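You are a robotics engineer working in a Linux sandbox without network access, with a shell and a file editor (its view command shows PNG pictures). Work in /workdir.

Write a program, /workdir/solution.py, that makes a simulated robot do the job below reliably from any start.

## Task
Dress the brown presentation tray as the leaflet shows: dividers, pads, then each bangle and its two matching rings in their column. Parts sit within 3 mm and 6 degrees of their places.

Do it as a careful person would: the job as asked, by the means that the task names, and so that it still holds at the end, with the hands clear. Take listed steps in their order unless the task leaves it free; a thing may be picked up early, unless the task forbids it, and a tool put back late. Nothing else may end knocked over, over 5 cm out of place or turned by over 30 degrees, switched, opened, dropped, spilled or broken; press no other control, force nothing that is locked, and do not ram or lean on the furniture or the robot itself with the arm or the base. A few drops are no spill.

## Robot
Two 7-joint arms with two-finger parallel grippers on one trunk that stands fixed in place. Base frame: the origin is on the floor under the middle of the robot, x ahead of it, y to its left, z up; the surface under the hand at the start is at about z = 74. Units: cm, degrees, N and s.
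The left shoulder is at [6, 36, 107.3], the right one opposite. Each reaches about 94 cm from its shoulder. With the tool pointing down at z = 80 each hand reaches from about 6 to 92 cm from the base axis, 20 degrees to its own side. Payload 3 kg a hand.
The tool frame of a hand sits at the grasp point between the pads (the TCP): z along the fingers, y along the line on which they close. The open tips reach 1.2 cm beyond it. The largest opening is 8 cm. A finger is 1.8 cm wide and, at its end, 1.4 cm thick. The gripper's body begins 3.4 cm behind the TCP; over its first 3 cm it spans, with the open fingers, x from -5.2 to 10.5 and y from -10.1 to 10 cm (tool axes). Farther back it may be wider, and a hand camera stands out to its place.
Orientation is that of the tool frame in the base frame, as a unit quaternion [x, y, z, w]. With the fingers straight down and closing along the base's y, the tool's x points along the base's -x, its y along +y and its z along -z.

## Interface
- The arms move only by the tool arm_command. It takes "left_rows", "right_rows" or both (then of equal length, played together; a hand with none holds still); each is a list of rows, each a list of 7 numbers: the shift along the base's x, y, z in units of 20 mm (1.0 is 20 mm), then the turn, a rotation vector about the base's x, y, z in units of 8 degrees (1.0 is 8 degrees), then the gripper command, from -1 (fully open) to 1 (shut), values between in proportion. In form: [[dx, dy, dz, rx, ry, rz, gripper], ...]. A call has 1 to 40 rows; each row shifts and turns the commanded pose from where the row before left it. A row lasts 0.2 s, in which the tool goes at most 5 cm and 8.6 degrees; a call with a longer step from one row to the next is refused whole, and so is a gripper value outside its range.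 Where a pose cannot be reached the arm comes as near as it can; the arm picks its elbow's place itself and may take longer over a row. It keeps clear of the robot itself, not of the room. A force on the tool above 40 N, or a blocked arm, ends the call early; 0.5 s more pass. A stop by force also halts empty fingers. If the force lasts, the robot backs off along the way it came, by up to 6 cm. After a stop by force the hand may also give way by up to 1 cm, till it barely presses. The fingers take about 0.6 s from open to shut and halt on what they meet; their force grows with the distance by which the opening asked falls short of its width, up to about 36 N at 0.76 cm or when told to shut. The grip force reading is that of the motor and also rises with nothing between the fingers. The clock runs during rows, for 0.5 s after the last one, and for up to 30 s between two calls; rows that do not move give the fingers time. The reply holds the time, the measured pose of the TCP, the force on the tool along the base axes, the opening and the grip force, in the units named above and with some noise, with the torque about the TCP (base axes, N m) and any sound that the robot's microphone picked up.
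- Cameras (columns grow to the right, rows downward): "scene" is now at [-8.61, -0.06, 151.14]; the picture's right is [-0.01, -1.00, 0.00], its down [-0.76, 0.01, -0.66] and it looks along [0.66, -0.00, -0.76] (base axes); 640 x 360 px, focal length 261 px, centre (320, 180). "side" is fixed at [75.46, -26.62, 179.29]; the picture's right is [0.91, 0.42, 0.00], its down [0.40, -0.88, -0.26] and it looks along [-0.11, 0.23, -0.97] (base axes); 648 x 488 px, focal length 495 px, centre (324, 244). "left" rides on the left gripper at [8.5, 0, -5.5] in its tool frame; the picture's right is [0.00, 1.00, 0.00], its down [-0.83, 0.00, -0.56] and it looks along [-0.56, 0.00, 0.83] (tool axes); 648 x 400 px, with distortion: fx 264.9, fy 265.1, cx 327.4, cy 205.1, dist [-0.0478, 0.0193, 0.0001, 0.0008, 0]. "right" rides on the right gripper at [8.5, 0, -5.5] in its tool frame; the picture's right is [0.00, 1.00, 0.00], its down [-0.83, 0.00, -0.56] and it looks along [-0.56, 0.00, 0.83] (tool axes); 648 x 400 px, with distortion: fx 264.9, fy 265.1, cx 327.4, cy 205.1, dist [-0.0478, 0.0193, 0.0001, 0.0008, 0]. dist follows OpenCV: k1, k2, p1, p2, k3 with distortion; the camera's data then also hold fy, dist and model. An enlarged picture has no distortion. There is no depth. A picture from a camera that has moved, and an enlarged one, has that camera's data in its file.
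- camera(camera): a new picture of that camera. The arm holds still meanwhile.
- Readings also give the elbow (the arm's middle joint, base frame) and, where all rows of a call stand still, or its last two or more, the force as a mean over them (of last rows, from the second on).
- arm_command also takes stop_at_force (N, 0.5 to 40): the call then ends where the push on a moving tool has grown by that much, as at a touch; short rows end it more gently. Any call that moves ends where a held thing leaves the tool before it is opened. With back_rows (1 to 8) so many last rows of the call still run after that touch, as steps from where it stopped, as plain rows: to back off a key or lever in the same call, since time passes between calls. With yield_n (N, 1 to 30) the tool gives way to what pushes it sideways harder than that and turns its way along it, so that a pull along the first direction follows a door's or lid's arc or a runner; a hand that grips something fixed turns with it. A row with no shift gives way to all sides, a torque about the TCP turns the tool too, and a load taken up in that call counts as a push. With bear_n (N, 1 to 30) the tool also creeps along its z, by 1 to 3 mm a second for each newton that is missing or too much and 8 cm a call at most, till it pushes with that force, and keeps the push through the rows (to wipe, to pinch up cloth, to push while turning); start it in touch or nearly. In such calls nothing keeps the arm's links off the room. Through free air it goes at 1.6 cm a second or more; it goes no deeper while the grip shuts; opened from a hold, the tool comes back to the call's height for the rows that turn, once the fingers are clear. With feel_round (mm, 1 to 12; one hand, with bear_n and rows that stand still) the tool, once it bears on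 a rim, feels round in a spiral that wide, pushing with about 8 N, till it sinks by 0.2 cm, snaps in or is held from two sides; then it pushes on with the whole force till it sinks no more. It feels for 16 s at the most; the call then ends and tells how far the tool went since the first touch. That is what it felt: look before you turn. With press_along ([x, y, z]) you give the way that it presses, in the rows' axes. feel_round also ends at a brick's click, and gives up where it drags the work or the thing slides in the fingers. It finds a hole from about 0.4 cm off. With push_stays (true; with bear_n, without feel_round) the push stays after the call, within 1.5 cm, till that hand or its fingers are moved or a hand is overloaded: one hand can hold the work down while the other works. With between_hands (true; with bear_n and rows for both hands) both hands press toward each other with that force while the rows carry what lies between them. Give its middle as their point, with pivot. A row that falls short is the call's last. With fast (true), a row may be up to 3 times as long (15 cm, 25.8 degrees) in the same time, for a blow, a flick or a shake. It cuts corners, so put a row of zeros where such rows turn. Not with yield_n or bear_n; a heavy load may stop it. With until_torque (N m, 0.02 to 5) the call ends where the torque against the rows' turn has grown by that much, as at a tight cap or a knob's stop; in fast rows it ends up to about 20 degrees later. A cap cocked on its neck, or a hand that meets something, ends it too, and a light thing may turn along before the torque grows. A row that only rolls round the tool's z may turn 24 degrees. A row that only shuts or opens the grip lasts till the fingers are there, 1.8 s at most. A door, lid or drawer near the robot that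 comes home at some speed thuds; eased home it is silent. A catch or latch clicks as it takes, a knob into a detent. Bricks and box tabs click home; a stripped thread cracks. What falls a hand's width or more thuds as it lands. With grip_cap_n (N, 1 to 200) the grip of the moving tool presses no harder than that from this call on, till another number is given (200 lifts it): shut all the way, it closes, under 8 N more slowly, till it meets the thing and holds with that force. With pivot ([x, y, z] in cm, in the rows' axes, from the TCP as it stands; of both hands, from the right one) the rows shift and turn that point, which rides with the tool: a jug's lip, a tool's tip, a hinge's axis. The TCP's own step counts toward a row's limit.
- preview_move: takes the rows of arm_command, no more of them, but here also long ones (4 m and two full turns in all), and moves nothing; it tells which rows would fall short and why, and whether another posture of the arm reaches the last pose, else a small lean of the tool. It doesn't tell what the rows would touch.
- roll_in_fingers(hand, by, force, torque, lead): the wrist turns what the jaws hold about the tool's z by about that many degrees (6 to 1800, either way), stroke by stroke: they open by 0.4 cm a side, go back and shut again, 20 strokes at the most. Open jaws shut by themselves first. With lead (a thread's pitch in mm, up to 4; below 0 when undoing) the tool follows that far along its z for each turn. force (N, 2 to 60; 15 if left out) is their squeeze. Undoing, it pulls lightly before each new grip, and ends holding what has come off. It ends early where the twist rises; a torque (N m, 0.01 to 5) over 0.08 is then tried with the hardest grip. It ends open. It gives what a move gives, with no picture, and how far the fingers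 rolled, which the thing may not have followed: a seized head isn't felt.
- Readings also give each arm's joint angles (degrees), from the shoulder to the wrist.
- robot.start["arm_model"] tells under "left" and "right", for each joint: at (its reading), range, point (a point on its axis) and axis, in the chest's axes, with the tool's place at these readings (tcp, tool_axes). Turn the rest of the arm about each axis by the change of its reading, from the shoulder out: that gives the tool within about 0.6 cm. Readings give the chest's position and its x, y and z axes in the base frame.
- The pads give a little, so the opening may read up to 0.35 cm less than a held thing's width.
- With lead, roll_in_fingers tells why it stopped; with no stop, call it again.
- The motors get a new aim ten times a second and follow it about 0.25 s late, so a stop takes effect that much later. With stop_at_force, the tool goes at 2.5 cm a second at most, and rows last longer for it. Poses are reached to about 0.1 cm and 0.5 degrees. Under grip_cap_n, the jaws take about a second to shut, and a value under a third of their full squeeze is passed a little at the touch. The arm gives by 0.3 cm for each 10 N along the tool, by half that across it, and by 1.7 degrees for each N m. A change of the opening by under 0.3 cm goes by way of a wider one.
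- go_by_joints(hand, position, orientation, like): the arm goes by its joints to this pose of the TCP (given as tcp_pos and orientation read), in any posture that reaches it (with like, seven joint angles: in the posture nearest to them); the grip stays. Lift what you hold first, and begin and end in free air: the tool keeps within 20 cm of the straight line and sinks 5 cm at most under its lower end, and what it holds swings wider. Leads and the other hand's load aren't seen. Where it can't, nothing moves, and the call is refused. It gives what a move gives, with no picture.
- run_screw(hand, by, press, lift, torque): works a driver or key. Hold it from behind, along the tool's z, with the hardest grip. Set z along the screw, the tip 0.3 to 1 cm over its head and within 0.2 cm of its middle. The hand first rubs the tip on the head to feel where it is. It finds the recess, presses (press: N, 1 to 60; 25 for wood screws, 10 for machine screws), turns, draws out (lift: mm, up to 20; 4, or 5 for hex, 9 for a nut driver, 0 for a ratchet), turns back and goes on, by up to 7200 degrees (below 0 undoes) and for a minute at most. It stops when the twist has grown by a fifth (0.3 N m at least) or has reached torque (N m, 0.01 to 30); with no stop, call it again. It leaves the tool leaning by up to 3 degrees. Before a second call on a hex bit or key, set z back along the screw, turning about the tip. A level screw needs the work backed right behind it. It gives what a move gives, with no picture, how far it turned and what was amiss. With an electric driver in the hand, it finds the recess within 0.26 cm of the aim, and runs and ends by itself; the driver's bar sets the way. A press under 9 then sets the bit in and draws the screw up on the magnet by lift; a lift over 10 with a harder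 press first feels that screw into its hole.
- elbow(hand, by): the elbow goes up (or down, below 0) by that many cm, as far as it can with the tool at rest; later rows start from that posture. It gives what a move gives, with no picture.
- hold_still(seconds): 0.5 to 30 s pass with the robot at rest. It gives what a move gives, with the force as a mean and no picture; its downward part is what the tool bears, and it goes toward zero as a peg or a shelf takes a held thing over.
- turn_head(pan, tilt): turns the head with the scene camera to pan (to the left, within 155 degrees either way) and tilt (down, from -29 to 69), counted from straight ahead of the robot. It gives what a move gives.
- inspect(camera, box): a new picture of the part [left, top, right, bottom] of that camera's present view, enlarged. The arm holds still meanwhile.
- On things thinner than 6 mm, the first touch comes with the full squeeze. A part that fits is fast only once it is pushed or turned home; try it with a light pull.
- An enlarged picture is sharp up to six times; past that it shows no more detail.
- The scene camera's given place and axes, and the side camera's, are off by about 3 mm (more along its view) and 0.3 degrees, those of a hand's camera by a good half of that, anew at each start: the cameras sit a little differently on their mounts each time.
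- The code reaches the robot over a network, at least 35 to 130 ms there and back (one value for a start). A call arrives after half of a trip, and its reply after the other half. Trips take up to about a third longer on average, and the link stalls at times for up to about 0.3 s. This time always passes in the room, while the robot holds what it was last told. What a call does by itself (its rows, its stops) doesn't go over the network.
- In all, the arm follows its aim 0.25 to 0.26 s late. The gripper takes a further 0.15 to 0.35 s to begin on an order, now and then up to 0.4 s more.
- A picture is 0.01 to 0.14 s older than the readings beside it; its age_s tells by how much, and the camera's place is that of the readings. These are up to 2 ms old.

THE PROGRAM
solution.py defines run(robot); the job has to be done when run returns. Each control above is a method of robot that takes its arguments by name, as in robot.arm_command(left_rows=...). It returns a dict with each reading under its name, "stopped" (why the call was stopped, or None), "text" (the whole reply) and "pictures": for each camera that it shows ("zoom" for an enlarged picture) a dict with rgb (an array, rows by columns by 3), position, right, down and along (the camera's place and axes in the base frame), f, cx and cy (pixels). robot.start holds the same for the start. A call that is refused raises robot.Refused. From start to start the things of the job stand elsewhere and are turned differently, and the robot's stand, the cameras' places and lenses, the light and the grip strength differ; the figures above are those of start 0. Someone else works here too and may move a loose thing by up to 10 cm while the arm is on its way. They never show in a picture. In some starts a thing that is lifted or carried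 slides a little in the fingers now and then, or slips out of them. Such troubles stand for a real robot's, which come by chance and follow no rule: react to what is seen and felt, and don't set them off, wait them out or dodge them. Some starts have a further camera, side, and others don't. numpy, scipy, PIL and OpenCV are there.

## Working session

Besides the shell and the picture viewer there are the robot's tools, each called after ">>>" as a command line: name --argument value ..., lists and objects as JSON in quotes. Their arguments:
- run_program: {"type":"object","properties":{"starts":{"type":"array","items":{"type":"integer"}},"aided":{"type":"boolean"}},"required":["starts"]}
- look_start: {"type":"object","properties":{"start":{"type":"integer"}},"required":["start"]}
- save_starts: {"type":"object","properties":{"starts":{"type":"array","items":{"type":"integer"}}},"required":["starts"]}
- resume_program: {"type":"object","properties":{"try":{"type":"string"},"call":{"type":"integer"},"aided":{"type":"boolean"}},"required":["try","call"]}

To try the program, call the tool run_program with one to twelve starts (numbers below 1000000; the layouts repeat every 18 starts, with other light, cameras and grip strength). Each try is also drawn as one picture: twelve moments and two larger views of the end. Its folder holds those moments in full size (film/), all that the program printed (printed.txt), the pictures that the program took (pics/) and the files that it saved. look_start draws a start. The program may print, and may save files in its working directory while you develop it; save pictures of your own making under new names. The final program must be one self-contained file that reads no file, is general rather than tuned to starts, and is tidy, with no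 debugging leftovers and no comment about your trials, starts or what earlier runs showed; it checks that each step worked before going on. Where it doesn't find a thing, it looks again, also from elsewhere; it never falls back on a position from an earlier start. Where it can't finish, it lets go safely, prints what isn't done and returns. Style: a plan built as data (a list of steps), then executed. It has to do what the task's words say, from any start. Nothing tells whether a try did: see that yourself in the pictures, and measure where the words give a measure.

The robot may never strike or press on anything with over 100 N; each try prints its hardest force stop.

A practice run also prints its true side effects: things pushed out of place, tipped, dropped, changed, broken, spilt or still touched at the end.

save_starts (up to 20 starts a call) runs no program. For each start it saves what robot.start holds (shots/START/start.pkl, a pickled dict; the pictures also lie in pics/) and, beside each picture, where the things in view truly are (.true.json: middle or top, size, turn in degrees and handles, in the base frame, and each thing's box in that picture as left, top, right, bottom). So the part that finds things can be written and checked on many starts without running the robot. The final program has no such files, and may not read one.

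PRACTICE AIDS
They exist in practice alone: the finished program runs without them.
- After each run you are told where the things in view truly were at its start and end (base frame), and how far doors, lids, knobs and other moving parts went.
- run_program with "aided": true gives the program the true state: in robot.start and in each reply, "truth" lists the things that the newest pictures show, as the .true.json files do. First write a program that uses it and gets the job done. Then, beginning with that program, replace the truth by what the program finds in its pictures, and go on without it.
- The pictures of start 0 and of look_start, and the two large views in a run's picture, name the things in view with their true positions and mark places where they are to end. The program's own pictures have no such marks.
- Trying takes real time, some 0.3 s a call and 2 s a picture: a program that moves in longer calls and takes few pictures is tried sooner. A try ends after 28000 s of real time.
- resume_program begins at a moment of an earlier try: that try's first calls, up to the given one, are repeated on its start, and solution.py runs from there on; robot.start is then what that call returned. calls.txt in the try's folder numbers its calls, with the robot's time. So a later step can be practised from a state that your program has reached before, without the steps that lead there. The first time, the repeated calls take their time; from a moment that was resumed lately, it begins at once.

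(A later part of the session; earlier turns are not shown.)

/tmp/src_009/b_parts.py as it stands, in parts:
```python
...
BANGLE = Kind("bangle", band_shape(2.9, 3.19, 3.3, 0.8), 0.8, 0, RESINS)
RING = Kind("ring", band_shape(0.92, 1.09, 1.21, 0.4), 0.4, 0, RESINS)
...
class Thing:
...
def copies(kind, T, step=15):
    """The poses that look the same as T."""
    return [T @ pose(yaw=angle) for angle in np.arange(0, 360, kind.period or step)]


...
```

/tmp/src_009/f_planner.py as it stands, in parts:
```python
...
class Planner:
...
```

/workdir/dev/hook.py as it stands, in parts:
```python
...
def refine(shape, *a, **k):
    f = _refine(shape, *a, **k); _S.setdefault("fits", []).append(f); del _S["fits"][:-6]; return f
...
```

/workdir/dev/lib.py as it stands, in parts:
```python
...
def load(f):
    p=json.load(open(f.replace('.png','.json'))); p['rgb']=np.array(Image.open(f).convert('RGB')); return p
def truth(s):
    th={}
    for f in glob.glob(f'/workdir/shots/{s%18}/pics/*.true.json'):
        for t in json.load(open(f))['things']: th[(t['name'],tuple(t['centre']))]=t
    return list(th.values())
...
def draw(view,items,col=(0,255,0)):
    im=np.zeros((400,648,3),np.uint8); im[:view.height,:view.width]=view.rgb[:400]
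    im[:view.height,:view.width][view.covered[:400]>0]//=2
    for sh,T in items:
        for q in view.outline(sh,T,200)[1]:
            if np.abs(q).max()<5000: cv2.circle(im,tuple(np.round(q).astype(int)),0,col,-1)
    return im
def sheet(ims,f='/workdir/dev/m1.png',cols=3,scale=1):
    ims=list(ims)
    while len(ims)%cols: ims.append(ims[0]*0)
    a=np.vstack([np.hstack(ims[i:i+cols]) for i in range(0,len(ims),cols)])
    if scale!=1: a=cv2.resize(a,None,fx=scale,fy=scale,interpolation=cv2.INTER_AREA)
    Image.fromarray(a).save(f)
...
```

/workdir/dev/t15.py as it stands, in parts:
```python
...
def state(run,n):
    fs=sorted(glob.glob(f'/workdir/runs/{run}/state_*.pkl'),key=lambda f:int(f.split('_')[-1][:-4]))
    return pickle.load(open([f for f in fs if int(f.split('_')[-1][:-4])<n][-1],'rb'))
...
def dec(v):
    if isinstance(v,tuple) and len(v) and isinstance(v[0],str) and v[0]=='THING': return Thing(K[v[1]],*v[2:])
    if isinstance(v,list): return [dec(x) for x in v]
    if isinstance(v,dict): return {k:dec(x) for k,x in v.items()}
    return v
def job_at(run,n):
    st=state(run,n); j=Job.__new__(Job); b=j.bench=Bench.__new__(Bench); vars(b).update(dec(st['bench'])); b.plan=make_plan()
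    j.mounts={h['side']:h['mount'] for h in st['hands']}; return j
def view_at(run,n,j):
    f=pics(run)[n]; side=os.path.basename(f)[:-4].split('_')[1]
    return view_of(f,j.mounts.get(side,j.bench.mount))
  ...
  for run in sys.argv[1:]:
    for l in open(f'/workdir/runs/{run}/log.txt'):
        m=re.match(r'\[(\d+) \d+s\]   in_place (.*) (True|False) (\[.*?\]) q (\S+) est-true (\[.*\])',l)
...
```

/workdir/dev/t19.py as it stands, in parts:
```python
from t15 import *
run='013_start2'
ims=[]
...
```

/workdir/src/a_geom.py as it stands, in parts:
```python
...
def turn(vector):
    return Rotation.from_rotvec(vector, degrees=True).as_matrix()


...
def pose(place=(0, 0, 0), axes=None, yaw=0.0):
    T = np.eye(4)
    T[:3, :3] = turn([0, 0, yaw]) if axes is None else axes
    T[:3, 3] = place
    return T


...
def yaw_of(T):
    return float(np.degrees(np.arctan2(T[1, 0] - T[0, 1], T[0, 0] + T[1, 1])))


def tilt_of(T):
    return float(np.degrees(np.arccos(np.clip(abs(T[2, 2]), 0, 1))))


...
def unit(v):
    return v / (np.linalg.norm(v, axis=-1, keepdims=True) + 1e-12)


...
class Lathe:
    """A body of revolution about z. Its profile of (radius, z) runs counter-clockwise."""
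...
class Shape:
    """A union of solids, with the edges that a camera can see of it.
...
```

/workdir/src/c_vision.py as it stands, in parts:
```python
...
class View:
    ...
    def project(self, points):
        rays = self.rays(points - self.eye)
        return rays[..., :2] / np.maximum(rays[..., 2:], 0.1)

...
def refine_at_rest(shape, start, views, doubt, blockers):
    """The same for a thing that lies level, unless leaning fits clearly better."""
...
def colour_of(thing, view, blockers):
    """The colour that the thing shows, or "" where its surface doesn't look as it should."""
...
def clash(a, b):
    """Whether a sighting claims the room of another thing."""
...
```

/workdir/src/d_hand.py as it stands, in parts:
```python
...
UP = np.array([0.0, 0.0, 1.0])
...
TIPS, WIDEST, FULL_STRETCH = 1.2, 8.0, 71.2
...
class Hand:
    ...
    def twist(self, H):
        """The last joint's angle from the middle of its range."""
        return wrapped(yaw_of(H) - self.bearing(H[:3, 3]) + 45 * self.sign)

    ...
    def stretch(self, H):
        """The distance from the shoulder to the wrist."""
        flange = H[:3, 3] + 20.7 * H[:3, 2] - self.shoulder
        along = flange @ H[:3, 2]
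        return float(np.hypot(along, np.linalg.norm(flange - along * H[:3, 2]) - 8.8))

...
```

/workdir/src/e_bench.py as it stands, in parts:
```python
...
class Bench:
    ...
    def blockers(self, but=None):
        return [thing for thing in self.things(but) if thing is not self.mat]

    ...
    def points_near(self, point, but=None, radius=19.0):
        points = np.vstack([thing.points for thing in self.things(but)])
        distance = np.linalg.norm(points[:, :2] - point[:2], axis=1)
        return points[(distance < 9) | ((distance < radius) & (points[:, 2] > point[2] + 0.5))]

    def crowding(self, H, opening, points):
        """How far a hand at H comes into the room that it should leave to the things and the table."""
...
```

View /workdir/dev/m1.png

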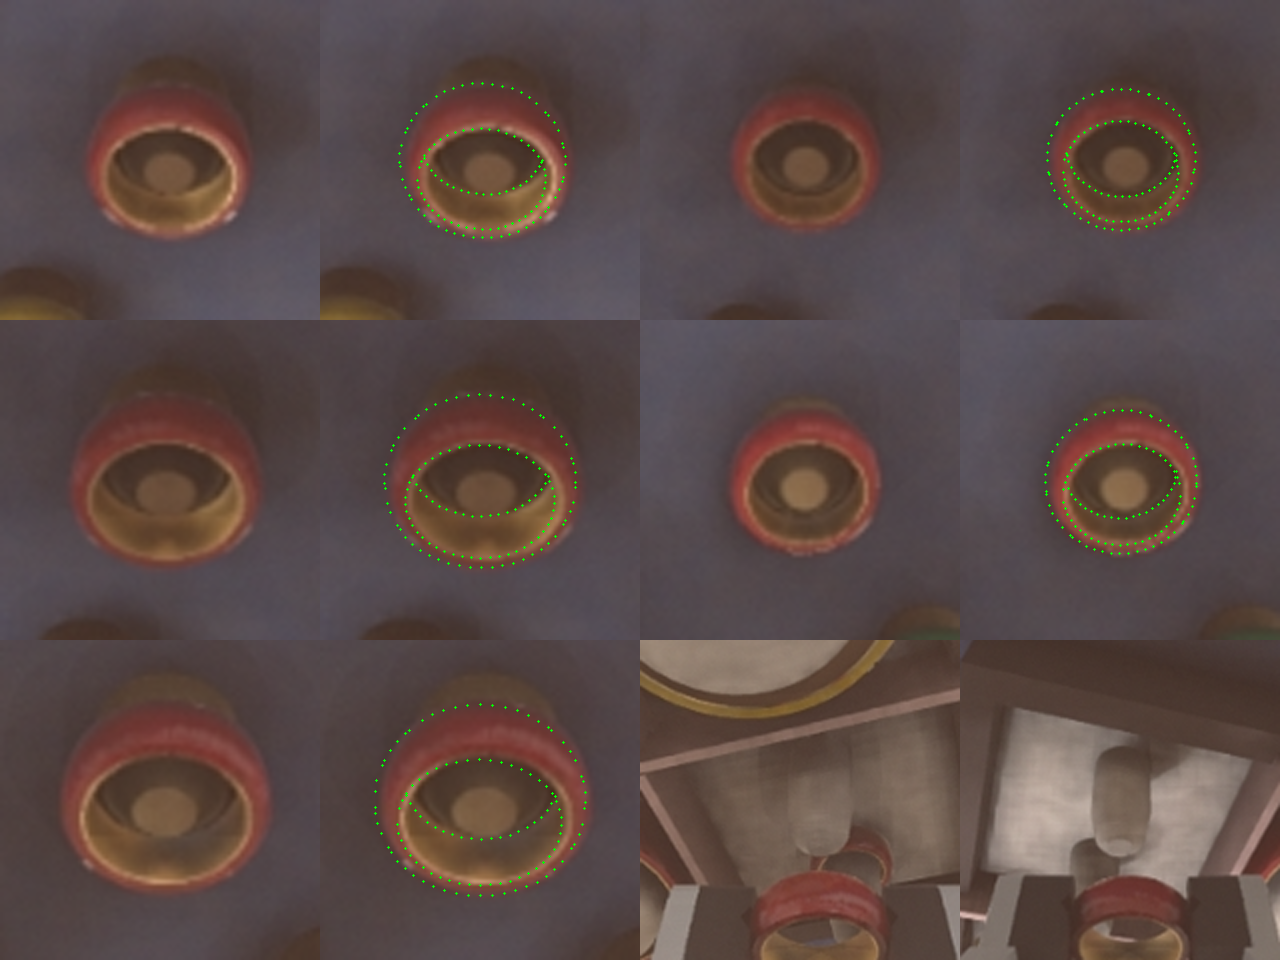

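```bash
cd /workdir/dev && cat > t20.py <<'E'
from t15 import *
import pickle
def vec(s): return np.array(s.replace('[','').replace(']','').split(),float)
data=[]
for run in ('013_start0','013_start2','013_start3','013_start5'):
    step=None; last=None
    for l in open(f'/workdir/runs/{run}/log.txt'):
        m=re.match(r'\[(\d+) \d+s\] STEP (.*) cpu',l)
        if m: step=m[2]
        if not step or not (step.endswith('ring') or step.endswith('bangle')): continue
        m=re.match(r'\[(\d+) \d+s\]   (sight|near|held) (\[.*?\]).*est-true (\[.*\])',l)
        if m:
            n=int(m[1]); est=vec(m[3]); et=vec(m[4])
            data.append((run,n,m[2],step,est,et))
            if step.endswith('ring'): print(run[-1],n,m[2],step,est-et if m[2]!='held' else est,et)
pickle.dump(data,open('rings.pkl','wb'))
E
python t20.py | grep -v "^2 3" | cut -c1-110 | awk '$3!="sight"'
```

```text
0 262 near left red ring [ 60.5 -18.5  76.4] [-0.06  0.12 -0.31]
0 267 held left red ring [-0.38  0.05  0.21  0.62 -1.26  0.  ] [-0.07 -0.12  0.  ]
0 272 held left red ring [-0.4   0.04  0.24  0.6  -1.3  -0.  ] [-0.06 -0.15 -0.04]
0 284 near right red ring [ 55.4 -28.5  76.4] [ 0.01  0.14 -0.31]
0 289 held right red ring [-0.08  0.03  0.23  1.79 -0.89  0.  ] [-0.04  0.09 -0.13]
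0 305 near left yellow ring [ 55.5 -18.5  76.4] [-0.12  0.03 -0.17]
0 310 held left yellow ring [-0.24  0.03 -0.06  1.67 -0.96 -0.  ] [-0.05 -0.06 -0.11]
0 324 near right yellow ring [ 60.5 -23.5  76.4] [-0.15  0.07 -0.24]
0 329 held right yellow ring [-0.09  0.04  0.05 -0.58 -0.72 -0.  ] [-0.02  0.11 -0.2 ]
0 346 near left green ring [71.3 -1.7 76.9] [-15.97 -21.72  -0.77]
0 351 held left green ring [-0.15  0.07  0.06  1.7  -1.24  0.  ] [-7.26 -4.11  4.38]
0 363 near right green ring [71.3 -1.7 76.9] [-10.99 -26.65  -0.87]
0 368 held right green ring [-0.13  0.02  0.25  1.43 -1.19  0.  ] [-7.27 -7.56  4.53]
2 259 near left red ring [ 55.4 -13.5  76.4] [ 0.13 -0.19 -0.33]
2 264 held left red ring [ 0.06  0.    0.29 -0.96 -1.75 -0.  ] [ 0.07 -0.1  -0.03]
2 278 near right red ring [ 50.4 -23.5  76.4] [ 0.05  0.25 -0.38]
2 283 held right red ring [ 0.31  0.05 -0.18  0.89 -6.12  0.  ] [ 0.17  0.69 -0.53]
2 288 held right red ring [ 0.29  0.04 -0.21  0.64 -6.23 -0.01] [ 0.14  0.66 -0.58]
2 293 held right red ring [ 0.29  0.05 -0.22  0.64 -6.12 -0.01] [ 0.23  0.67 -0.62]
3 304 near left red ring [ 60.4 -18.5  76.4] [ 0.04  0.16 -0.36]
3 309 held left red ring [-0.27  0.03 -0.04  0.73 -1.94  0.  ] [-0.05 -0.14 -0.02]
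3 322 near right red ring [ 55.4 -28.5  76.4] [-0.04  0.19 -0.37]
3 327 held right red ring [-0.01  0.04  0.3  -0.27 -0.89 -0.  ] [-0.03  0.06 -0.08]
3 345 near left yellow ring [ 55.4 -18.5  76.4] [-0.05  0.01 -0.15]
3 350 held left yellow ring [-0.11  0.03  0.07  1.82 -0.41 -0.  ] [ 0.03 -0.11  0.07]
3 364 near right yellow ring [ 60.4 -23.5  76.4] [-0.07  0.08 -0.23]
3 369 held right yellow ring [-0.08  0.01  0.07 -0.06 -0.93  0.  ] [ 0.    0.05 -0.16]
3 385 near left green ring [71.2 -1.9 76.9] [-15.87 -21.51  -0.77]
3 390 held left green ring [-0.09  0.04  0.21 -1.27 -0.65  0.  ] [-9.64 -8.24  4.48]
3 395 held left green ring [-0.18  0.06  0.22 -1.5  -0.12 -0.01] [-9.47 -8.21  4.66]
3 400 held left green ring [-0.22  0.05  0.27 -2.01  0.03 -0.01] [-9.54 -8.46  4.7 ]
5 255 near left red ring [ 55.6 -13.5  76.4] [ 0.   -0.26 -0.2 ]
5 260 held left red ring [ 0.12 -0.01  0.07  0.01  1.12 -0.  ] [ 0.09 -0.31 -0.1 ]
5 275 near right red ring [ 50.6 -23.5  76.4] [ 0.11  0.04 -0.31]
5 280 held right red ring [-0.06  0.01  0.07  0.34 -0.39  0.  ] [-0.    0.14 -0.24]
5 297 near left yellow ring [ 50.6 -13.5  76.4] [ 0.06 -0.11 -0.13]
5 302 held left yellow ring [-0.11 -0.05  0.06  0.56 -1.18  0.  ] [ 0.06 -0.17 -0.1 ]
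5 314 near right yellow ring [ 55.6 -18.5  76.4] [ 0.08 -0.07 -0.17]
5 319 held right yellow ring [-0.05 -0.04  0.08 -0.5  -0.18 -0.  ] [ 0.12 -0.08 -0.06]
5 331 near left green ring [66.5  3.4 76.9] [-15.88 -21.79  -0.96]
5 336 held left green ring [-0.38 -0.    0.46  0.26 -0.76 -0.  ] [-7.45 -4.33  4.84]
5 348 near right green ring [66.6  3.5 76.9] [-10.98 -26.87  -0.97]
5 353 held right green ring [ 0.12  0.02 -0.01 -0.74 -0.31 -0.  ] [-7.63 -7.45  4.38]
5 358 held right green ring [ 0.17  0.01 -0.04 -1.05 -0.37 -0.  ] [-7.6  -7.41  4.32]
5 363 held right green ring [-0.14 -0.    0.28 -2.51 -1.05  0.  ] [-7.49 -7.7   4.73]
```

```bash
cd /workdir/dev && cat > t21.py <<'E'
from t15 import *
data=pickle.load(open('rings.pkl','rb'))
ims=[]
sel=[('013_start0',262),('013_start0',305),('013_start0',346),('013_start3',304),('013_start3',364),('013_start5',348)]
for run,n in sel:
    d=[x for x in data if x[0]==run and x[1]==n][0]
    j=job_at(run,n); v=view_at(run,n,j)
    T=pose([*(d[4]-d[5])[:2],76.4]) if 'green' not in d[3] else pose(d[4]+(v.eye-d[4])/(v.eye-d[4])[2]*(76.4-d[4][2]))
    T=refine(RING.shape,T,[v],(.2,.2,.001,.01,.01,.01)).pose
    f=unit((T[:3,3]-v.eye)*[1,1,0]); r=np.cross(f,UP)
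    # rectified on the top plane
    s=np.arange(-160,160)*0.01
    P=T[:3,3]+[0,0,.4]+s[None,:,None]*r-s[:,None,None]*f
    q=v.project(P).astype(np.float32)
    im=cv2.remap(v.rgb,q[...,0],q[...,1],cv2.INTER_CUBIC)
    im=np.clip(im.astype(float)*1.5,0,255).astype(np.uint8)
    for rr in (.9,1.0,1.1,1.2):
        for a in range(0,360,15): cv2.circle(im,(int(round(160+100*rr*np.cos(np.radians(a)))),int(round(160+100*rr*np.sin(np.radians(a))))),0,(0,255,255),-1)
    ims.append(im); print(v.eye-T[:3,3])
sheet(ims,cols=3,scale=1.3)
E
python t21.py
```

```text
[-2.54 -8.18  9.54]
[ 2.2  -8.33  9.91]
[ 2.11 -8.22  9.58]
[-2.36 -7.88  9.11]
[ 2.4  -8.18  9.58]
[ 1.95 -7.98  9.67]
```

View /workdir/dev/m1.png

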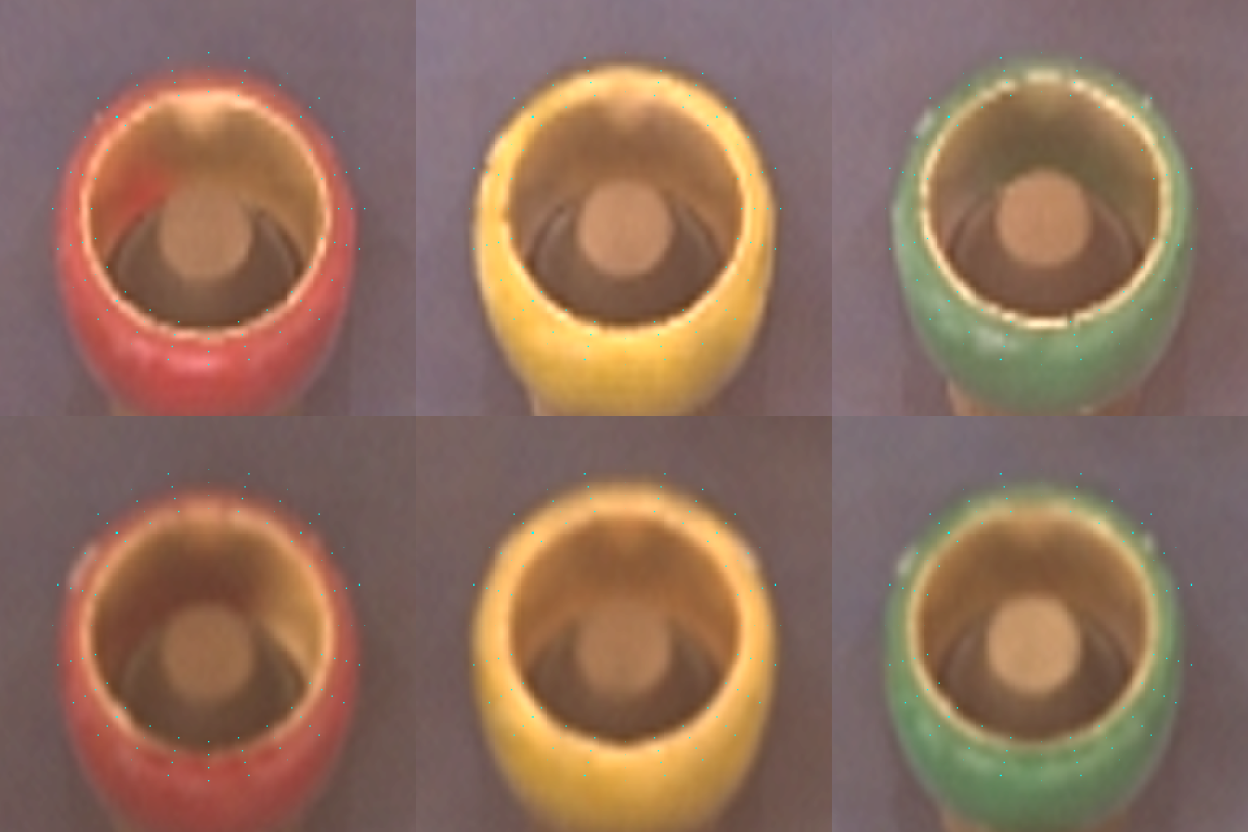

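```bash
cd /workdir/dev && cat > t22.py <<'E'
from t15 import *
data=pickle.load(open('rings.pkl','rb'))
S=[]
for run,n,what,step,est,et in data:
    if not step.endswith('ring') or (run=='013_start2' and n>295) or what=='held': continue
    j=job_at(run,n); v=view_at(run,n,j)
    T=pose(est+(v.eye-est)/(v.eye-est)[2]*(76.4-est[2]))
    if abs(est[2]-76.2)>.7: continue
    S.append((step.split()[1],what,v,T))
print(len(S))
def shape(inner,edge,outer,half,liner=None):
    belly=outer-(outer-edge)/4
    prof=[(inner,-half),(edge,-half),(belly,-half/2),(outer,0),(belly,half/2),(edge,half),(inner,half)]
    return Shape([Lathe(prof,smooth=(1,2,3,4,5) if not liner else (2,3,4))])
for p in [(.92,1.09,1.21,.4),(.9,1.05,1.18,.4),(.9,1.0,1.18,.4),(.88,1.0,1.18,.4),(.88,1.05,1.17,.4),(.88,1.0,1.16,.4),(.88,1.1,1.16,.4),(.88,.98,1.18,.4,1),(.86,1.05,1.16,.4),(.88,1.05,1.17,.37),(.88,1.05,1.17,.43)]:
    sh=shape(*p); out={}
    for c,what,v,T in S:
        f=refine(sh,T,[v],(.3,.3,.5,.4,.4,.1))
        out.setdefault(c+what[0],[]).append((f.pose[2,3]-76.4,f.quality))
    print(p,' '.join(f"{k[0]}{k[-1]} {np.mean(x,0)[0]:+.2f}/{np.std(x,0)[0]:.2f} q{np.mean(x,0)[1]:.2f}" for k,x in sorted(out.items())))
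E
python t22.py
```

```text
41
(0.92, 1.09, 1.21, 0.4) gn -0.39/0.08 q0.64 gs -0.58/0.06 q0.60 rn -0.39/0.15 q0.68 rs -0.43/0.11 q0.66 yn -0.15/0.03 q0.74 ys -0.26/0.05 q0.73
(0.9, 1.05, 1.18, 0.4) gn -0.18/0.07 q0.62 gs -0.31/0.06 q0.58 rn -0.15/0.15 q0.67 rs -0.10/0.15 q0.64 yn +0.10/0.03 q0.71 ys +0.08/0.05 q0.70
(0.9, 1.0, 1.18, 0.4) gn -0.07/0.04 q0.56 gs -0.36/0.07 q0.54 rn +0.05/0.14 q0.64 rs -0.07/0.24 q0.61 yn +0.26/0.06 q0.61 ys -0.02/0.14 q0.66
(0.88, 1.0, 1.18, 0.4) gn +0.03/0.03 q0.62 gs -0.17/0.08 q0.59 rn +0.03/0.07 q0.67 rs -0.04/0.18 q0.64 yn +0.26/0.09 q0.67 ys +0.16/0.11 q0.70
(0.88, 1.05, 1.17, 0.4) gn -0.07/0.07 q0.66 gs -0.13/0.07 q0.62 rn -0.13/0.06 q0.68 rs -0.01/0.12 q0.67 yn +0.17/0.03 q0.76 ys +0.21/0.08 q0.74
(0.88, 1.0, 1.16, 0.4) gn +0.06/0.06 q0.59 gs -0.12/0.08 q0.56 rn +0.14/0.15 q0.66 rs +0.09/0.24 q0.62 yn +0.37/0.03 q0.67 ys +0.28/0.12 q0.68
(0.88, 1.1, 1.16, 0.4) gn -0.17/0.07 q0.64 gs -0.24/0.05 q0.66 rn -0.08/0.10 q0.65 rs -0.11/0.11 q0.69 yn +0.02/0.01 q0.78 ys +0.06/0.07 q0.77
(0.88, 0.98, 1.18, 0.4, 1) gn +0.11/0.02 q0.57 gs -0.48/0.08 q0.50 rn +0.13/0.06 q0.62 rs +0.15/0.33 q0.53 yn +0.31/0.14 q0.53 ys +0.10/0.41 q0.55
(0.86, 1.05, 1.16, 0.4) gn +0.05/0.05 q0.68 gs +0.05/0.06 q0.65 rn +0.05/0.06 q0.66 rs +0.14/0.10 q0.68 yn +0.25/0.02 q0.77 ys +0.36/0.09 q0.75
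(0.88, 1.05, 1.17, 0.37) gn -0.02/0.06 q0.66 gs -0.08/0.06 q0.62 rn -0.06/0.04 q0.73 rs +0.02/0.11 q0.68 yn +0.22/0.03 q0.75 ys +0.26/0.08 q0.74
(0.88, 1.05, 1.17, 0.43) gn -0.13/0.05 q0.64 gs -0.18/0.06 q0.62 rn -0.04/0.20 q0.63 rs -0.02/0.12 q0.64 yn +0.12/0.03 q0.73 ys +0.16/0.08 q0.72
```

```bash
cd /workdir && cat > dev/lg.sh <<'E'
#!/bin/bash
# lg.sh RUNDIR [grep pattern] ; env FROM, TO = call numbers
awk -v a=${FROM:-0} -v b=${TO:-99999} '/^\[[0-9]+ /{n=substr($1,2)+0; if(n>=a&&n<=b)print}' /workdir/runs/$1/log.txt | grep -E "${2:-.}" | sed 's/  */ /g; s/\[ /[/g; s/ \]/]/g; s/\([][ -]\)0\./\1./g' | cut -c1-${W:-200}
E
dev/lg.sh 013_start3 'STEP|TROUBLE|STOP|SOUND|survey|sight|choose' | awk '/STEP left bangle pad/{f=1} /STEP left red ring/{f=0} f' | cut -c1-170; FROM=378 dev/lg.sh 013_start3
```

```text
[94 208s] STEP left bangle pad cpu 56
[96 214s] choose left cost 3.5/0.0 pick [65.22 18.69 77.45] yaw -134.7 tilt .1 put [71.36 7.41 78.34] yaw -134.6 tilt .0 
[98 219s] sight [64.95 18.73 75.06] yaw -.0 tilt .1 q .54 moved [-.26 .04 .52] est-true [-.05 .02 .1]
[104 232s] STOP stopped in row 11 (left hand): the held thing left the tool; the commanded pose is now the measured one
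[107 236s] TROUBLE stopped in row 11 (left hand): the held thing left the tool
[107 236s] STEP left bangle pad cpu 60
[108 236s] choose left cost 3.3/0.0 pick [64.91 18.71 77.91] yaw -135.0 tilt .1 put [71.36 7.41 78.34] yaw -134.6 tilt .0 
[110 239s] sight [69.88 10.03 77.7] yaw 89.1 tilt 7.2 q .87 moved [4.97 -8.67 2.69] est-true [-.12 .03 .02]
[111 239s] choose left cost 3.4/0.0 pick [70.24 10.03 80.57] yaw -135.9 tilt 7.2 put [71.36 7.41 78.34] yaw -134.6 tilt .0 
[113 251s] sight [69.89 10.06 77.73] yaw -1.0 tilt 7.0 q .57 moved [.01 .03 .03] est-true [-.11 .06 .06]
[126 272s] STEP middle bangle pad cpu 73
[127 272s] choose left cost 3.9/0.0 pick [65.18 37.57 77.42] yaw -44.6 tilt .2 put [63.82 -.12 78.44] yaw -44.4 tilt .0 
[129 276s] sight [65.08 37.43 74.81] yaw .0 tilt .1 q .61 moved [-.09 -.15 .29] est-true [.08 -.07 -.15]
[142 300s] STEP right bangle pad cpu 76
[143 300s] choose left cost 4.1/0.0 pick [53.59 37.15 77.57] yaw -34.5 tilt .1 put [71.3 -7.59 78.46] yaw -44.5 tilt .0 
[145 304s] sight [53.7 37.16 74.79] yaw 10.0 tilt .1 q .59 moved [.12 .02 .12] est-true [.1 -.03 -.17]
[151 315s] STOP stopped in row 7 (left hand): the held thing left the tool; the commanded pose is now the measured one
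[154 320s] TROUBLE stopped in row 7 (left hand): the held thing left the tool
[154 320s] STEP right bangle pad cpu 78
[155 320s] choose left cost 4.1/0.0 pick [53.54 37.23 77.87] yaw -34.8 tilt .3 put [71.3 -7.59 78.46] yaw -44.5 tilt .0 
[157 322s] sight [53.53 37.33 74.96] yaw 10.0 tilt .1 q .60 moved [-.02 .11 -.01] est-true [.03 -.06 -.]
[170 346s] STEP left ring pad cpu 81
[171 346s] choose left cost .4/0.0 pick [65. 29.87 77.43] yaw -89.7 tilt .4 put [63.67 9.16 78.23] yaw -89.5 tilt .0 
[173 350s] sight [64.93 28.07 74.94] yaw -.1 tilt .1 q .74 moved [-.07 .01 .21] est-true [-.07 -.03 -.02]
[186 372s] STEP middle ring pad cpu 83
[188 377s] choose right cost .9/0.0 pick [45.8 -7.41 76.33] yaw 11.1 tilt 8.7 put [71.23 -1.81 78.24] yaw 90.6 tilt .0 
[190 381s] sight [47.63 -6.91 74.34] yaw 100.2 tilt 9.0 q .63 moved [-.32 .07 .41] est-true [.01 -.03 -.14]
[196 392s] STOP stopped in row 7 (right hand): the held thing left the tool; the commanded pose is now the measured one
[199 396s] TROUBLE stopped in row 7 (right hand): the held thing left the tool
[199 396s] STEP middle ring pad cpu 86
[200 396s] choose right cost .9/0.0 pick [45.46 -7.27 76.72] yaw 10.3 tilt 9.1 put [71.23 -1.81 78.24] yaw 90.6 tilt .0 
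[202 399s] sight [46.45 -7.37 73.8] yaw 105.7 tilt .5 q .62 moved [-1.18 -.47 -.54] est-true [.04 -.08 -.16]
[203 399s] choose right cost .9/0.0 pick [44.71 -7.88 76.49] yaw 15.7 tilt .5 put [71.23 -1.81 78.24] yaw 90.6 tilt .0 
[205 402s] sight [46.46 -7.33 73.82] yaw 105.5 tilt .4 q .58 moved [.01 .04 .02] est-true [.05 -.04 -.14]
[218 424s] STEP right ring pad cpu 91
[221 431s] choose left cost .7/0.0 pick [44.91 26.67 76.28] yaw -23.5 tilt .3 put [63.77 -5.85 78.14] yaw -89.4 tilt .0 
[223 434s] sight [46.45 26. 73.9] yaw 66.3 tilt .2 q .68 moved [-.1 .07 .32] est-true [-.05 . -.06]
[236 458s] STEP red bangle cpu 95
[237 458s] choose left cost 4.8/0.0 pick [52.94 14.77 76.09] yaw -119.9 tilt .6 put [71.14 7.49 79.25] yaw -119.4 tilt .0 
[239 473s] sight [52.59 14.77 75.78] yaw .2 tilt .3 q .60 moved [-.34 . .44] est-true [-.11 -.03 -.02]
[255 498s] STEP yellow bangle cpu 111
[256 498s] choose left cost 3.1/0.0 pick [84.4 35.14 75.32] yaw -119.9 tilt .1 put [63.73 -.07 79.27] yaw -119.4 tilt .0 
[258 506s] sight None
[258 506s] TROUBLE it isn't where it was
[258 506s] STEP yellow bangle cpu 121
[260 517s] survey 8 gb 77,21 .73; yb 84,35 .67
[261 517s] choose left cost 3.4/0.0 pick [84.42 35.14 75.31] yaw -45.1 tilt .2 put [63.73 -.07 79.27] yaw -59.4 tilt .0 
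[263 528s] sight [84.39 35.09 74.74] yaw -.0 tilt .4 q .68 moved [-.03 -.05 .18] est-true [-.01 -.01 -.06]
[280 556s] STEP green bangle cpu 132
[281 556s] choose left cost 2.7/0.0 pick [76.69 20.51 76.3] yaw -59.8 tilt .5 put [71.28 -7.5 79.29] yaw -59.3 tilt .0 
[283 564s] sight [76.58 20.42 75.65] yaw .1 tilt .3 q .59 moved [-.1 -.08 .1] est-true [-.02 -.08 -.15]
[380 778s] tray [67.44 -.06 75.45] yaw .7 tilt .2 [.75] .69
[380 778s] in_place right yellow ring True [-.09 -.07 . .01 .01 -.] q .56 TRUE [-.08 -.12 .]
[380 778s] STEP left green ring cpu 214
[381 778s] choose right cost 3.4/0.0 pick [55.83 -23.68 76.68] yaw 105.0 tilt .1 put [63.75 -5.8 77.7] yaw 105.7 tilt .2 
[383 794s] sight [55.19 -23.1 75.49] yaw -.0 tilt .0 q .50 moved [-.64 .58 -.49] est-true [-16.01 -21.2 -1.41]
[385 796s] near [55.33 -23.41 76.13] yaw 105.0 tilt .2 [.5, .59] est-true [-15.87 -21.51 -.77]
[387 801s] feel False off [-.12 -.07 -.] f [.9 .4 -.3] m [-.02 -.06 -.02]
[388 802s] took w 2.29 err [-.04 .09 .06 -.13 .12 .13] f [.8 -.3 1.]
[390 806s] tray [67.44 -.06 75.45] yaw .7 tilt .2 [.38] .56
[390 806s] held [-.09 .04 .21 -1.27 -.65 .] w 2.29 [.38, .59, .61] est-true [-9.64 -8.24 4.48]
[392 809s] feel True off [-.04 -.09 3.64] f [-.2 -.3 1.5] m [-.02 -.03 .]
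[395 811s] tray [67.44 -.06 75.45] yaw .7 tilt .2 [.39] .59
[395 811s] held [-.18 .06 .22 -1.5 -.12 -.01] w 2.29 [.39, .62, .61] est-true [-9.47 -8.21 4.66]
[397 814s] feel True off [-.06 -.15 3.66] f [.1 . .] m [.01 -.02 -.02]
[400 817s] tray [67.44 -.06 75.45] yaw .7 tilt .2 [.2] .63
[400 817s] held [-.22 .05 .27 -2.01 .03 -.01] w 2.29 [.2, .62, .62] est-true [-9.54 -8.46 4.7]
[402 819s] feel True off [.05 -.06 3.74] f [.3 .3 .2] m [.01 -.02 -.02]
[405 828s] feel False off [-.08 -.01 .07] f [1.1 -1.1 1.1] m [-.04 .01 -.01]
[408 832s] TROUBLE it doesn't go into its place
[408 832s] Traceback (most recent call last):
[408 832s] END cpu 230.346680424
```

```bash
cd /workdir && dev/lg.sh 013_start4 | awk '/STEP yellow bangle/{f=1} f'; dev/lg.sh 013_start4 | grep -B4 -A6 "left the tool;"
```

```text
[244 480s] STEP yellow bangle cpu 80
[245 480s] choose left cost 8.3/2.4 pick [88.91 22.35 75.38] yaw -15.0 tilt 23.8 put [48.75 -4.98 76.63] yaw -14.8 tilt 24.0 RELAY
[247 495s] sight [88.87 22.19 74.85] yaw .3 tilt .1 q .74 moved [-.33 -.08 .15] est-true [-.03 -.01 .05]
[249 497s] near [88.88 22.19 74.84] yaw -15.0 tilt .1 [.69, .67] est-true [-.02 -.01 .04]
[251 502s] feel False off [-.06 -.07 .17] f [.2 .8 -.5] m [.01 . .]
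[252 504s] took w 6.44 err [.03 -.09 .17 .3 -.14 .12] f [.5 -.1 .5]
[254 510s] tray [73.04 -4.96 75.51] yaw .2 tilt .0 [.71] .08
[254 510s] held [.01 -.01 -.75 -.14 .17 -.] w 6.42 [.71, .24, .68] est-true [-.03 -.04 .04]
[256 515s] feel True off [.16 -.08 .28] f [.5 . .1] m [-.02 .03 .]
[260 519s] steady [.05 .03 -.04] f [.1 -.4 -.2]
[264 534s] STOP stopped in row 12 (left hand): the arm was blocked (forearm on something outside); the commanded pose is now the measured one
[264 534s] TROUBLE stopped in row 12 (left hand): the arm was blocked (forearm on something outside)
[264 534s] STEP yellow bangle cpu 102
[265 544s] STOP stopped in row 2 (left hand): the arm was blocked (forearm on something outside); the commanded pose is now the measured one
[265 544s] TROUBLE stopped in row 2 (left hand): the arm was blocked (forearm on something outside)
[265 544s] STEP yellow bangle cpu 110
[266 554s] STOP stopped in row 2 (left hand): the arm was blocked (forearm on something outside); the commanded pose is now the measured one
[266 554s] TROUBLE stopped in row 2 (left hand): the arm was blocked (forearm on something outside)
[266 554s] STEP yellow bangle cpu 118
[267 564s] STOP stopped in row 3 (left hand): the arm was blocked; the commanded pose is now the measured one
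[267 564s] TROUBLE stopped in row 3 (left hand): the arm was blocked
[267 564s] Traceback (most recent call last):
[267 564s] END cpu 125.627284346
[148 311s] sight [49.04 -4.84 73.83] yaw 90.0 tilt .1 q .65 moved [.12 -.03 -.29] est-true [-.06 -.04 -.13]
[150 314s] near [49.05 -4.85 73.87] yaw 89.9 tilt .1 [.62, .61] est-true [-.05 -.05 -.09]
[152 319s] feel False off [.03 .02 .01] f [-.5 .5 -.8] m [-.03 -.03 .04]
[153 321s] took w 4.72 err [-. -.03 .02 -.22 .08 .08] f [. .5 .]
[154 323s] STOP stopped in row 8 (right hand): the held thing left the tool; the commanded pose is now the measured one
[157 328s] TROUBLE stopped in row 8 (right hand): the held thing left the tool
[157 328s] STEP right bangle pad cpu 62
[158 328s] choose right cost 3.4/0.0 pick [49.05 -4.85 76.77] yaw 134.9 tilt .1 put [76.59 -12.46 78.43] yaw 134.7 tilt .0 
[160 331s] sight [49.05 -4.8 73.81] yaw 90.0 tilt .0 q .63 moved [.01 .06 -.06] est-true [-.05 -.09 -.15]
[162 333s] near [49.05 -4.81 73.84] yaw 90.1 tilt .0 [.61, .59] est-true [-.05 -.11 -.12]
[164 338s] feel False off [-.09 .05 -.04] f [-.2 .5 -.3] m [. . -.01]
```

```bash
cd /workdir && ls runs/013_start3 | head -30 | tr '\n' ' '; sed -n 100,108p runs/013_start3/calls.txt | cut -c1-400; for r in runs/01[0-3]_start*; do echo -n "$(basename $r): "; grep -E "   held |left the tool;" $r/log.txt | sed -E 's/.*left the tool;.*/OUT/; s/.*held \[ *([-0-9.]+) +([-0-9.]+) +([-0-9.]+) +([-0-9.]+) +([-0-9.]+).*/\3/' | tr '\n' ' '; echo; done
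```

```text
calls.txt film film.png log.txt pics printed.txt solution.py state_107.pkl state_126.pkl state_142.pkl state_154.pkl state_170.pkl state_186.pkl state_199.pkl state_218.pkl state_236.pkl state_255.pkl state_258.pkl state_280.pkl state_298.pkl state_317.pkl state_337.pkl state_359.pkl state_36.pkl state_380.pkl state_55.pkl state_75.pkl state_94.pkl 100 221.7 s camera
101 223.0 s arm_command
102 226.4 s arm_command
103 228.3 s arm_command
104 231.7 s arm_command
105 233.1 s arm_command
106 234.5 s arm_command
107 236.1 s arm_command
108 237.1 s preview_move
010_start0: -0.06 0.16 0.1 
010_start2: 0.17 0.21 0.28 
010_start3: 0.03 -0.11 -0.08 0.08 
011_start0:     held = self.measure_hold(thing, move, held) 
011_start2:     held = self.measure_hold(thing, move, held) 
011_start3:     held = self.measure_hold(thing, move, held) 
011_start5:     held = self.measure_hold(thing, move, held) 
012_start0: 0.11 0.03 0.08 -0.02 -0.03 -0.12 -0.21 -0.05 -0.1 0.01 
012_start2: -0.11 0.05 0.11 -0.12 -0.13 -0.21 0.14 -0.53 0.15 -0.1 
012_start3: 0.09 -0.15 -0.31 0.05 -0.34 0.03 0.09 -0.11 -0.02 
012_start5: 0.08 0.14 -0.02 -0.08 -0.06 -0.05 0.05 -0.12 0.2 0. -0.06 -0.01 
013_start0: 0.12 0.01 -0.11 0.07 -0.07 -0.15 -0.01 0.03 0.15 -0.01 0.04 0. 0.21 0.24 0.23 -0.06 0.05 0.06 0.25 
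013_start1: 0.04 -0.08 -0.16 0.02 -0.08 0.02 -0.02 0.01 -0.05 0.17 OUT 0.07 
013_start2: 0.05 0.11 0.22 0.05 -0.01 -0.18 0.07 0. 0.18 0.08 -0.02 -0.06 0.29 -0.18 -0.21 -0.22 
013_start3: 0.07 -0.25 -0.07 OUT -0.21 -0.06 OUT -0.03 0.1 OUT -0.12 -0.44 -0.08 -0.01 0.09 -0.04 0.3 0.07 0.07 0.21 0.22 0.27 
013_start4: 0.09 0.12 0.06 -0.01 0. -0.15 OUT 0.04 0.13 0. 0.09 -0.17 -0.75 
013_start5: 0.09 0.11 0.11 -0.02 0.09 -0.08 0.05 0.03 0.02 -0.07 0.06 -0.05 0.07 0.07 0.06 0.08 0.46 -0.01 -0.04 0.28 
```

```bash
cd /workdir && ls runs/013_start4/film; grep parked runs/013_start4/log.txt; python - <<'E'
from PIL import Image
import glob
fs=sorted(glob.glob('/workdir/runs/013_start4/film/*.png'))
print([Image.open(f).size for f in fs[-4:]])
im=Image.new('RGB',(1280,360))
for k,f in enumerate(fs[-3:-1]): im.paste(Image.open(f).resize((640,360)),(640*k,0))
im.save('/workdir/dev/m1.png'); print(fs[-3:-1])
E
```

```text
00_0s.png
01_21s.png
02_58s.png
03_82s.png
04_106s.png
05_157s.png
06_197s.png
07_253s.png
08_314s.png
09_370s.png
10_460s.png
11_564s.png
[1 3s]     parked left [ -7.65  38.64 136.83]
[2 5s]     parked right [ -7.04 -35.66 137.27]
[24 59s]     parked left [ -5.78  29.77 136.8 ]
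[96 212s]     parked right [ -5.83 -27.96 136.32]
[145 306s]     parked left [ -6.07  29.41 137.07]
[174 360s]     parked right [ -5.92 -29.28 136.91]
[(640, 400), (640, 400), (640, 400), (640, 400)]
['/workdir/runs/013_start4/film/09_370s.png', '/workdir/runs/013_start4/film/10_460s.png']
```

View /workdir/dev/m1.png

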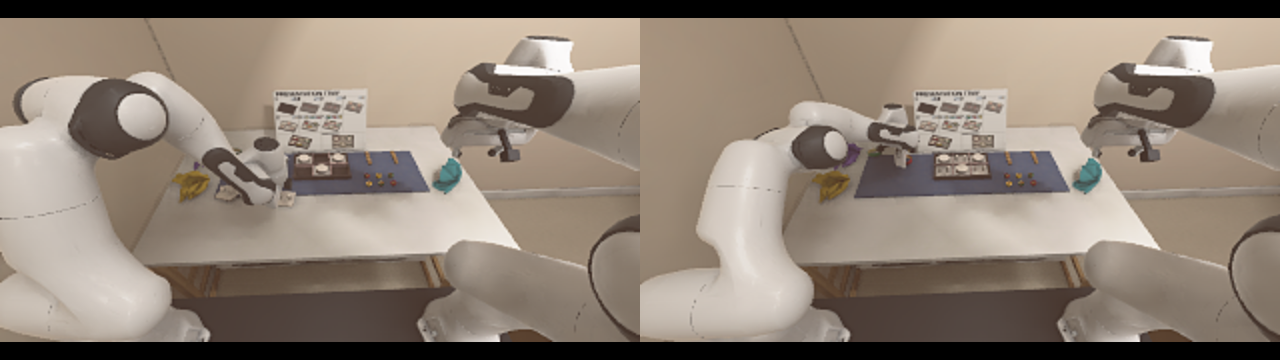

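View /workdir/runs/013_start4/film/11_564s.png

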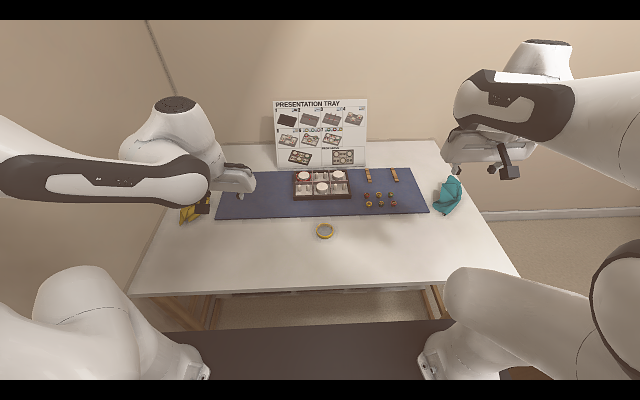

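```bash
cd /workdir/dev && python - <<'E'
from t15 import *
for n in (245,265,266,267):
    st=state('013_start4',n+1)
    for h in st['hands']:
        if h['side']=='left': print(st['n'],h['pose'][:3,3],'yaw',round(yaw_of(h['pose'])),'tilt',round(tilt_of(h['pose'])),'elbow',h['elbow'],h['force'])
for run in ('013_start0','013_start3','013_start4','013_start5'):
  print(run)
  for f in sorted(glob.glob(f'/workdir/runs/{run}/state_*.pkl'),key=lambda f:int(f.split('_')[-1][:-4])):
    st=pickle.load(open(f,'rb'))
    for h in st['hands']:
        if np.linalg.norm(h['pose'][:3,3]-h['home'][:3,3])>3:
            s=unit(np.cross(UP,h['pose'][:3,3]-h['shoulder'])); print(h['side'][0],round((h['elbow']-h['shoulder'])@s),end='; ')
  print()
s=pickle.load(open('/workdir/shots/0/start.pkl','rb')); print(s['arm_model']['left'])
E
```

```text
244 [76.68  2.6  86.46] yaw -90 tilt 1 elbow [ 35.42  25.15 116.55] [ 0.7 -0.6  0.7]
265 [ 43.7   20.89 100.77] yaw -7 tilt 11 elbow [  5.3   48.33 137.65] [-0.9 -0.3  0.2]
266 [ 43.3   22.17 101.22] yaw -7 tilt 10 elbow [  3.92  48.49 137.31] [-1.   0.9 -0.4]
266 [ 43.3   22.17 101.22] yaw -7 tilt 10 elbow [  3.92  48.49 137.31] [-1.   0.9 -0.4]
013_start0
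r -11; r -4; r -7; r -6; l 7; l 8; l 2; l 5; l 4; l 4; l 2; l 4; l 4; l 6; r -4; r -4; r -4; r -4; r -5; 
013_start3
r -11; r -5; r -7; r -7; l 4; l 4; l 1; l 0; l 1; l 3; r -7; r -11; l 8; l 7; l 3; l 8; l 3; r -6; r -7; r -6; r -6; 
013_start4
r -11; r -4; r -7; r -6; l 4; l 5; r -5; r -5; l 6; l 6; l 3; l 3; l 12; l 11; l 11; 
013_start5
r -11; r -3; r -6; r -6; l 3; l -1; l 0; l 1; l 1; l 1; l 0; l 0; l -2; l 1; r -3; r -4; r -4; r -5; 
{'at': [13.86, 12.76, 5.03, 99.75, -1.2, 67.54, 19.22], 'range': [[-164.0, 164.0], [-99.0, 99.0], [-164.0, 164.0], [6.0, 174.0], [-164.0, 164.0], [-33.0, 179.0], [-209.0, 119.0]], 'point': [[6.0, 36.0, 0.0], [6.0, 36.0, 0.0], [12.78, 34.33, 30.82], [20.39, 31.7, 29.0], [56.92, 19.14, 21.95], [56.92, 19.14, 21.95], [65.23, 16.24, 11.25]], 'axis': [[0.0, 0.0, -1.0], [0.2396, 0.9709, 0.0], [-0.2145, 0.0529, -0.9753], [0.3218, 0.9466, -0.0194], [-0.8725, 0.3044, 0.3821], [0.3294, 0.9442, 0.0], [0.0001, -0.0001, 1.0]], 'slides': [False, False, False, False, False, False, False], 'tcp': [65.23, 16.24, 1.25], 'tool_axes': [[-1.0, 0.0002, 0.0001], [0.0002, 1.0, 0.0001], [-0.0001, 0.0001, -1.0]]}
```

```bash
cd /workdir/dev && cat >> t15.py <<'E'
def full_job(run,n):
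    j=job_at(run,n); st=state(run,n); j.hands=[]
    for h in st['hands']:
        H=Hand.__new__(Hand); vars(H).update(dec(h)); j.hands.append(H)
    j.planner=Planner(j.bench,j.hands); return j
E
python - <<'E'
from t15 import *
j=full_job('013_start1',246); b=j.bench
for t in b.loose:
    if t.kind is BANGLE: print(t.colour,t.place,tilt_of(t.pose),t.pose[:3,2])
t=[t for t in b.loose if t.kind is BANGLE and t.colour=='yellow'][0]
h=j.hands[0]; pts=b.points_near(t.place,t)
for lean in (-48,-40,-32,-24,24,32,40,48):
    fr=pose(axes=turn([0,lean,0]))@pose([0,0,TIPS-.45])
    out=[]
    for T in copies(BANGLE,t.pose):
        H=T@fr
        if h.stretch(H)<73: out.append((round(yaw_of(H)),round(tilt_of(H)),round(h.stretch(H),1),round(h.twist(H)),round(b.crowding(H,8,pts),2)))
    print(lean,out)
print([ (x['name'],x['centre'],x['tilt']) for x in truth(1) if 'bangle' in x['name'] and 'pad' not in x['name']])
j=job_at('013_start3',258); v=view_at('013_start3',258,j)
t=[t for t in j.bench.loose if t.kind is BANGLE and t.colour=='yellow'][0]
print(t.place,tilt_of(t.pose))
f=refine_at_rest(BANGLE.shape,t.pose,[v],(.6,.6,.8,8,8,4),j.bench.blockers(t)); print(f.pose[:3,3],f.quality,f.seen)
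th=Thing(BANGLE,f.pose); print(repr(colour_of(th,v,j.bench.blockers(t))),[o.kind.name for o in j.bench.blockers(t) if clash(th,o)])
j1=job_at('013_start1',216); v1=view_at('013_start1',216,j1)
sheet([draw(v,[(BANGLE.shape,f.pose)]),draw(v1,[])],cols=2)
E
```

```text
green [84.41 42.54 75.6 ] 0.8296497073841249 [0.01 0.   1.  ]
yellow [92.87 39.71 74.88] 10.463065346771659 [ 0.18 -0.01  0.98]
-48 [(0, 38, 70.0, 42, np.float64(3.68)), (13, 38, 70.2, 56, np.float64(4.04)), (27, 39, 71.1, 70, np.float64(5.27)), (41, 41, 72.8, 84, np.float64(7.92)), (-28, 39, 71.5, 14, np.float64(4.02)), (-14, 38, 70.4, 28, np.float64(3.67))]
-40 [(0, 30, 71.1, 42, np.float64(2.75)), (14, 30, 71.3, 56, np.float64(1.74)), (28, 32, 72.2, 71, np.float64(3.81)), (-28, 31, 72.6, 14, np.float64(3.67)), (-14, 30, 71.5, 28, np.float64(3.38))]
-32 [(0, 22, 72.6, 42, np.float64(1.58)), (14, 22, 72.8, 57, np.float64(1.32))]
-24 []
24 []
32 [(180, 22, 72.6, -138, np.float64(0.2)), (-166, 22, 72.8, -123, np.float64(0.73))]
40 [(152, 31, 72.6, -166, np.float64(1.55)), (166, 30, 71.5, -152, np.float64(1.2)), (180, 30, 71.1, -138, np.float64(1.08)), (-166, 30, 71.3, -124, np.float64(1.13)), (-152, 32, 72.2, -109, np.float64(2.79))]
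48 [(152, 39, 71.5, -166, np.float64(2.39)), (166, 38, 70.4, -152, np.float64(2.1)), (180, 38, 70.0, -138, np.float64(2.06)), (-167, 38, 70.2, -124, np.float64(2.45)), (-153, 39, 71.1, -110, np.float64(3.12)), (-139, 41, 72.8, -96, np.float64(5.14))]
[('red resin bangle', [86.4, 26.3, 75.8], 0), ('green resin bangle', [84.3, 42.5, 75.8], 0), ('yellow resin bangle', [92.6, 39.5, 75.3], 9)]
[84.4  35.14 74.57] 0.14842271671296217
[84.31 35.07 74.78] 0.689305589199922 1.0
'' []
```

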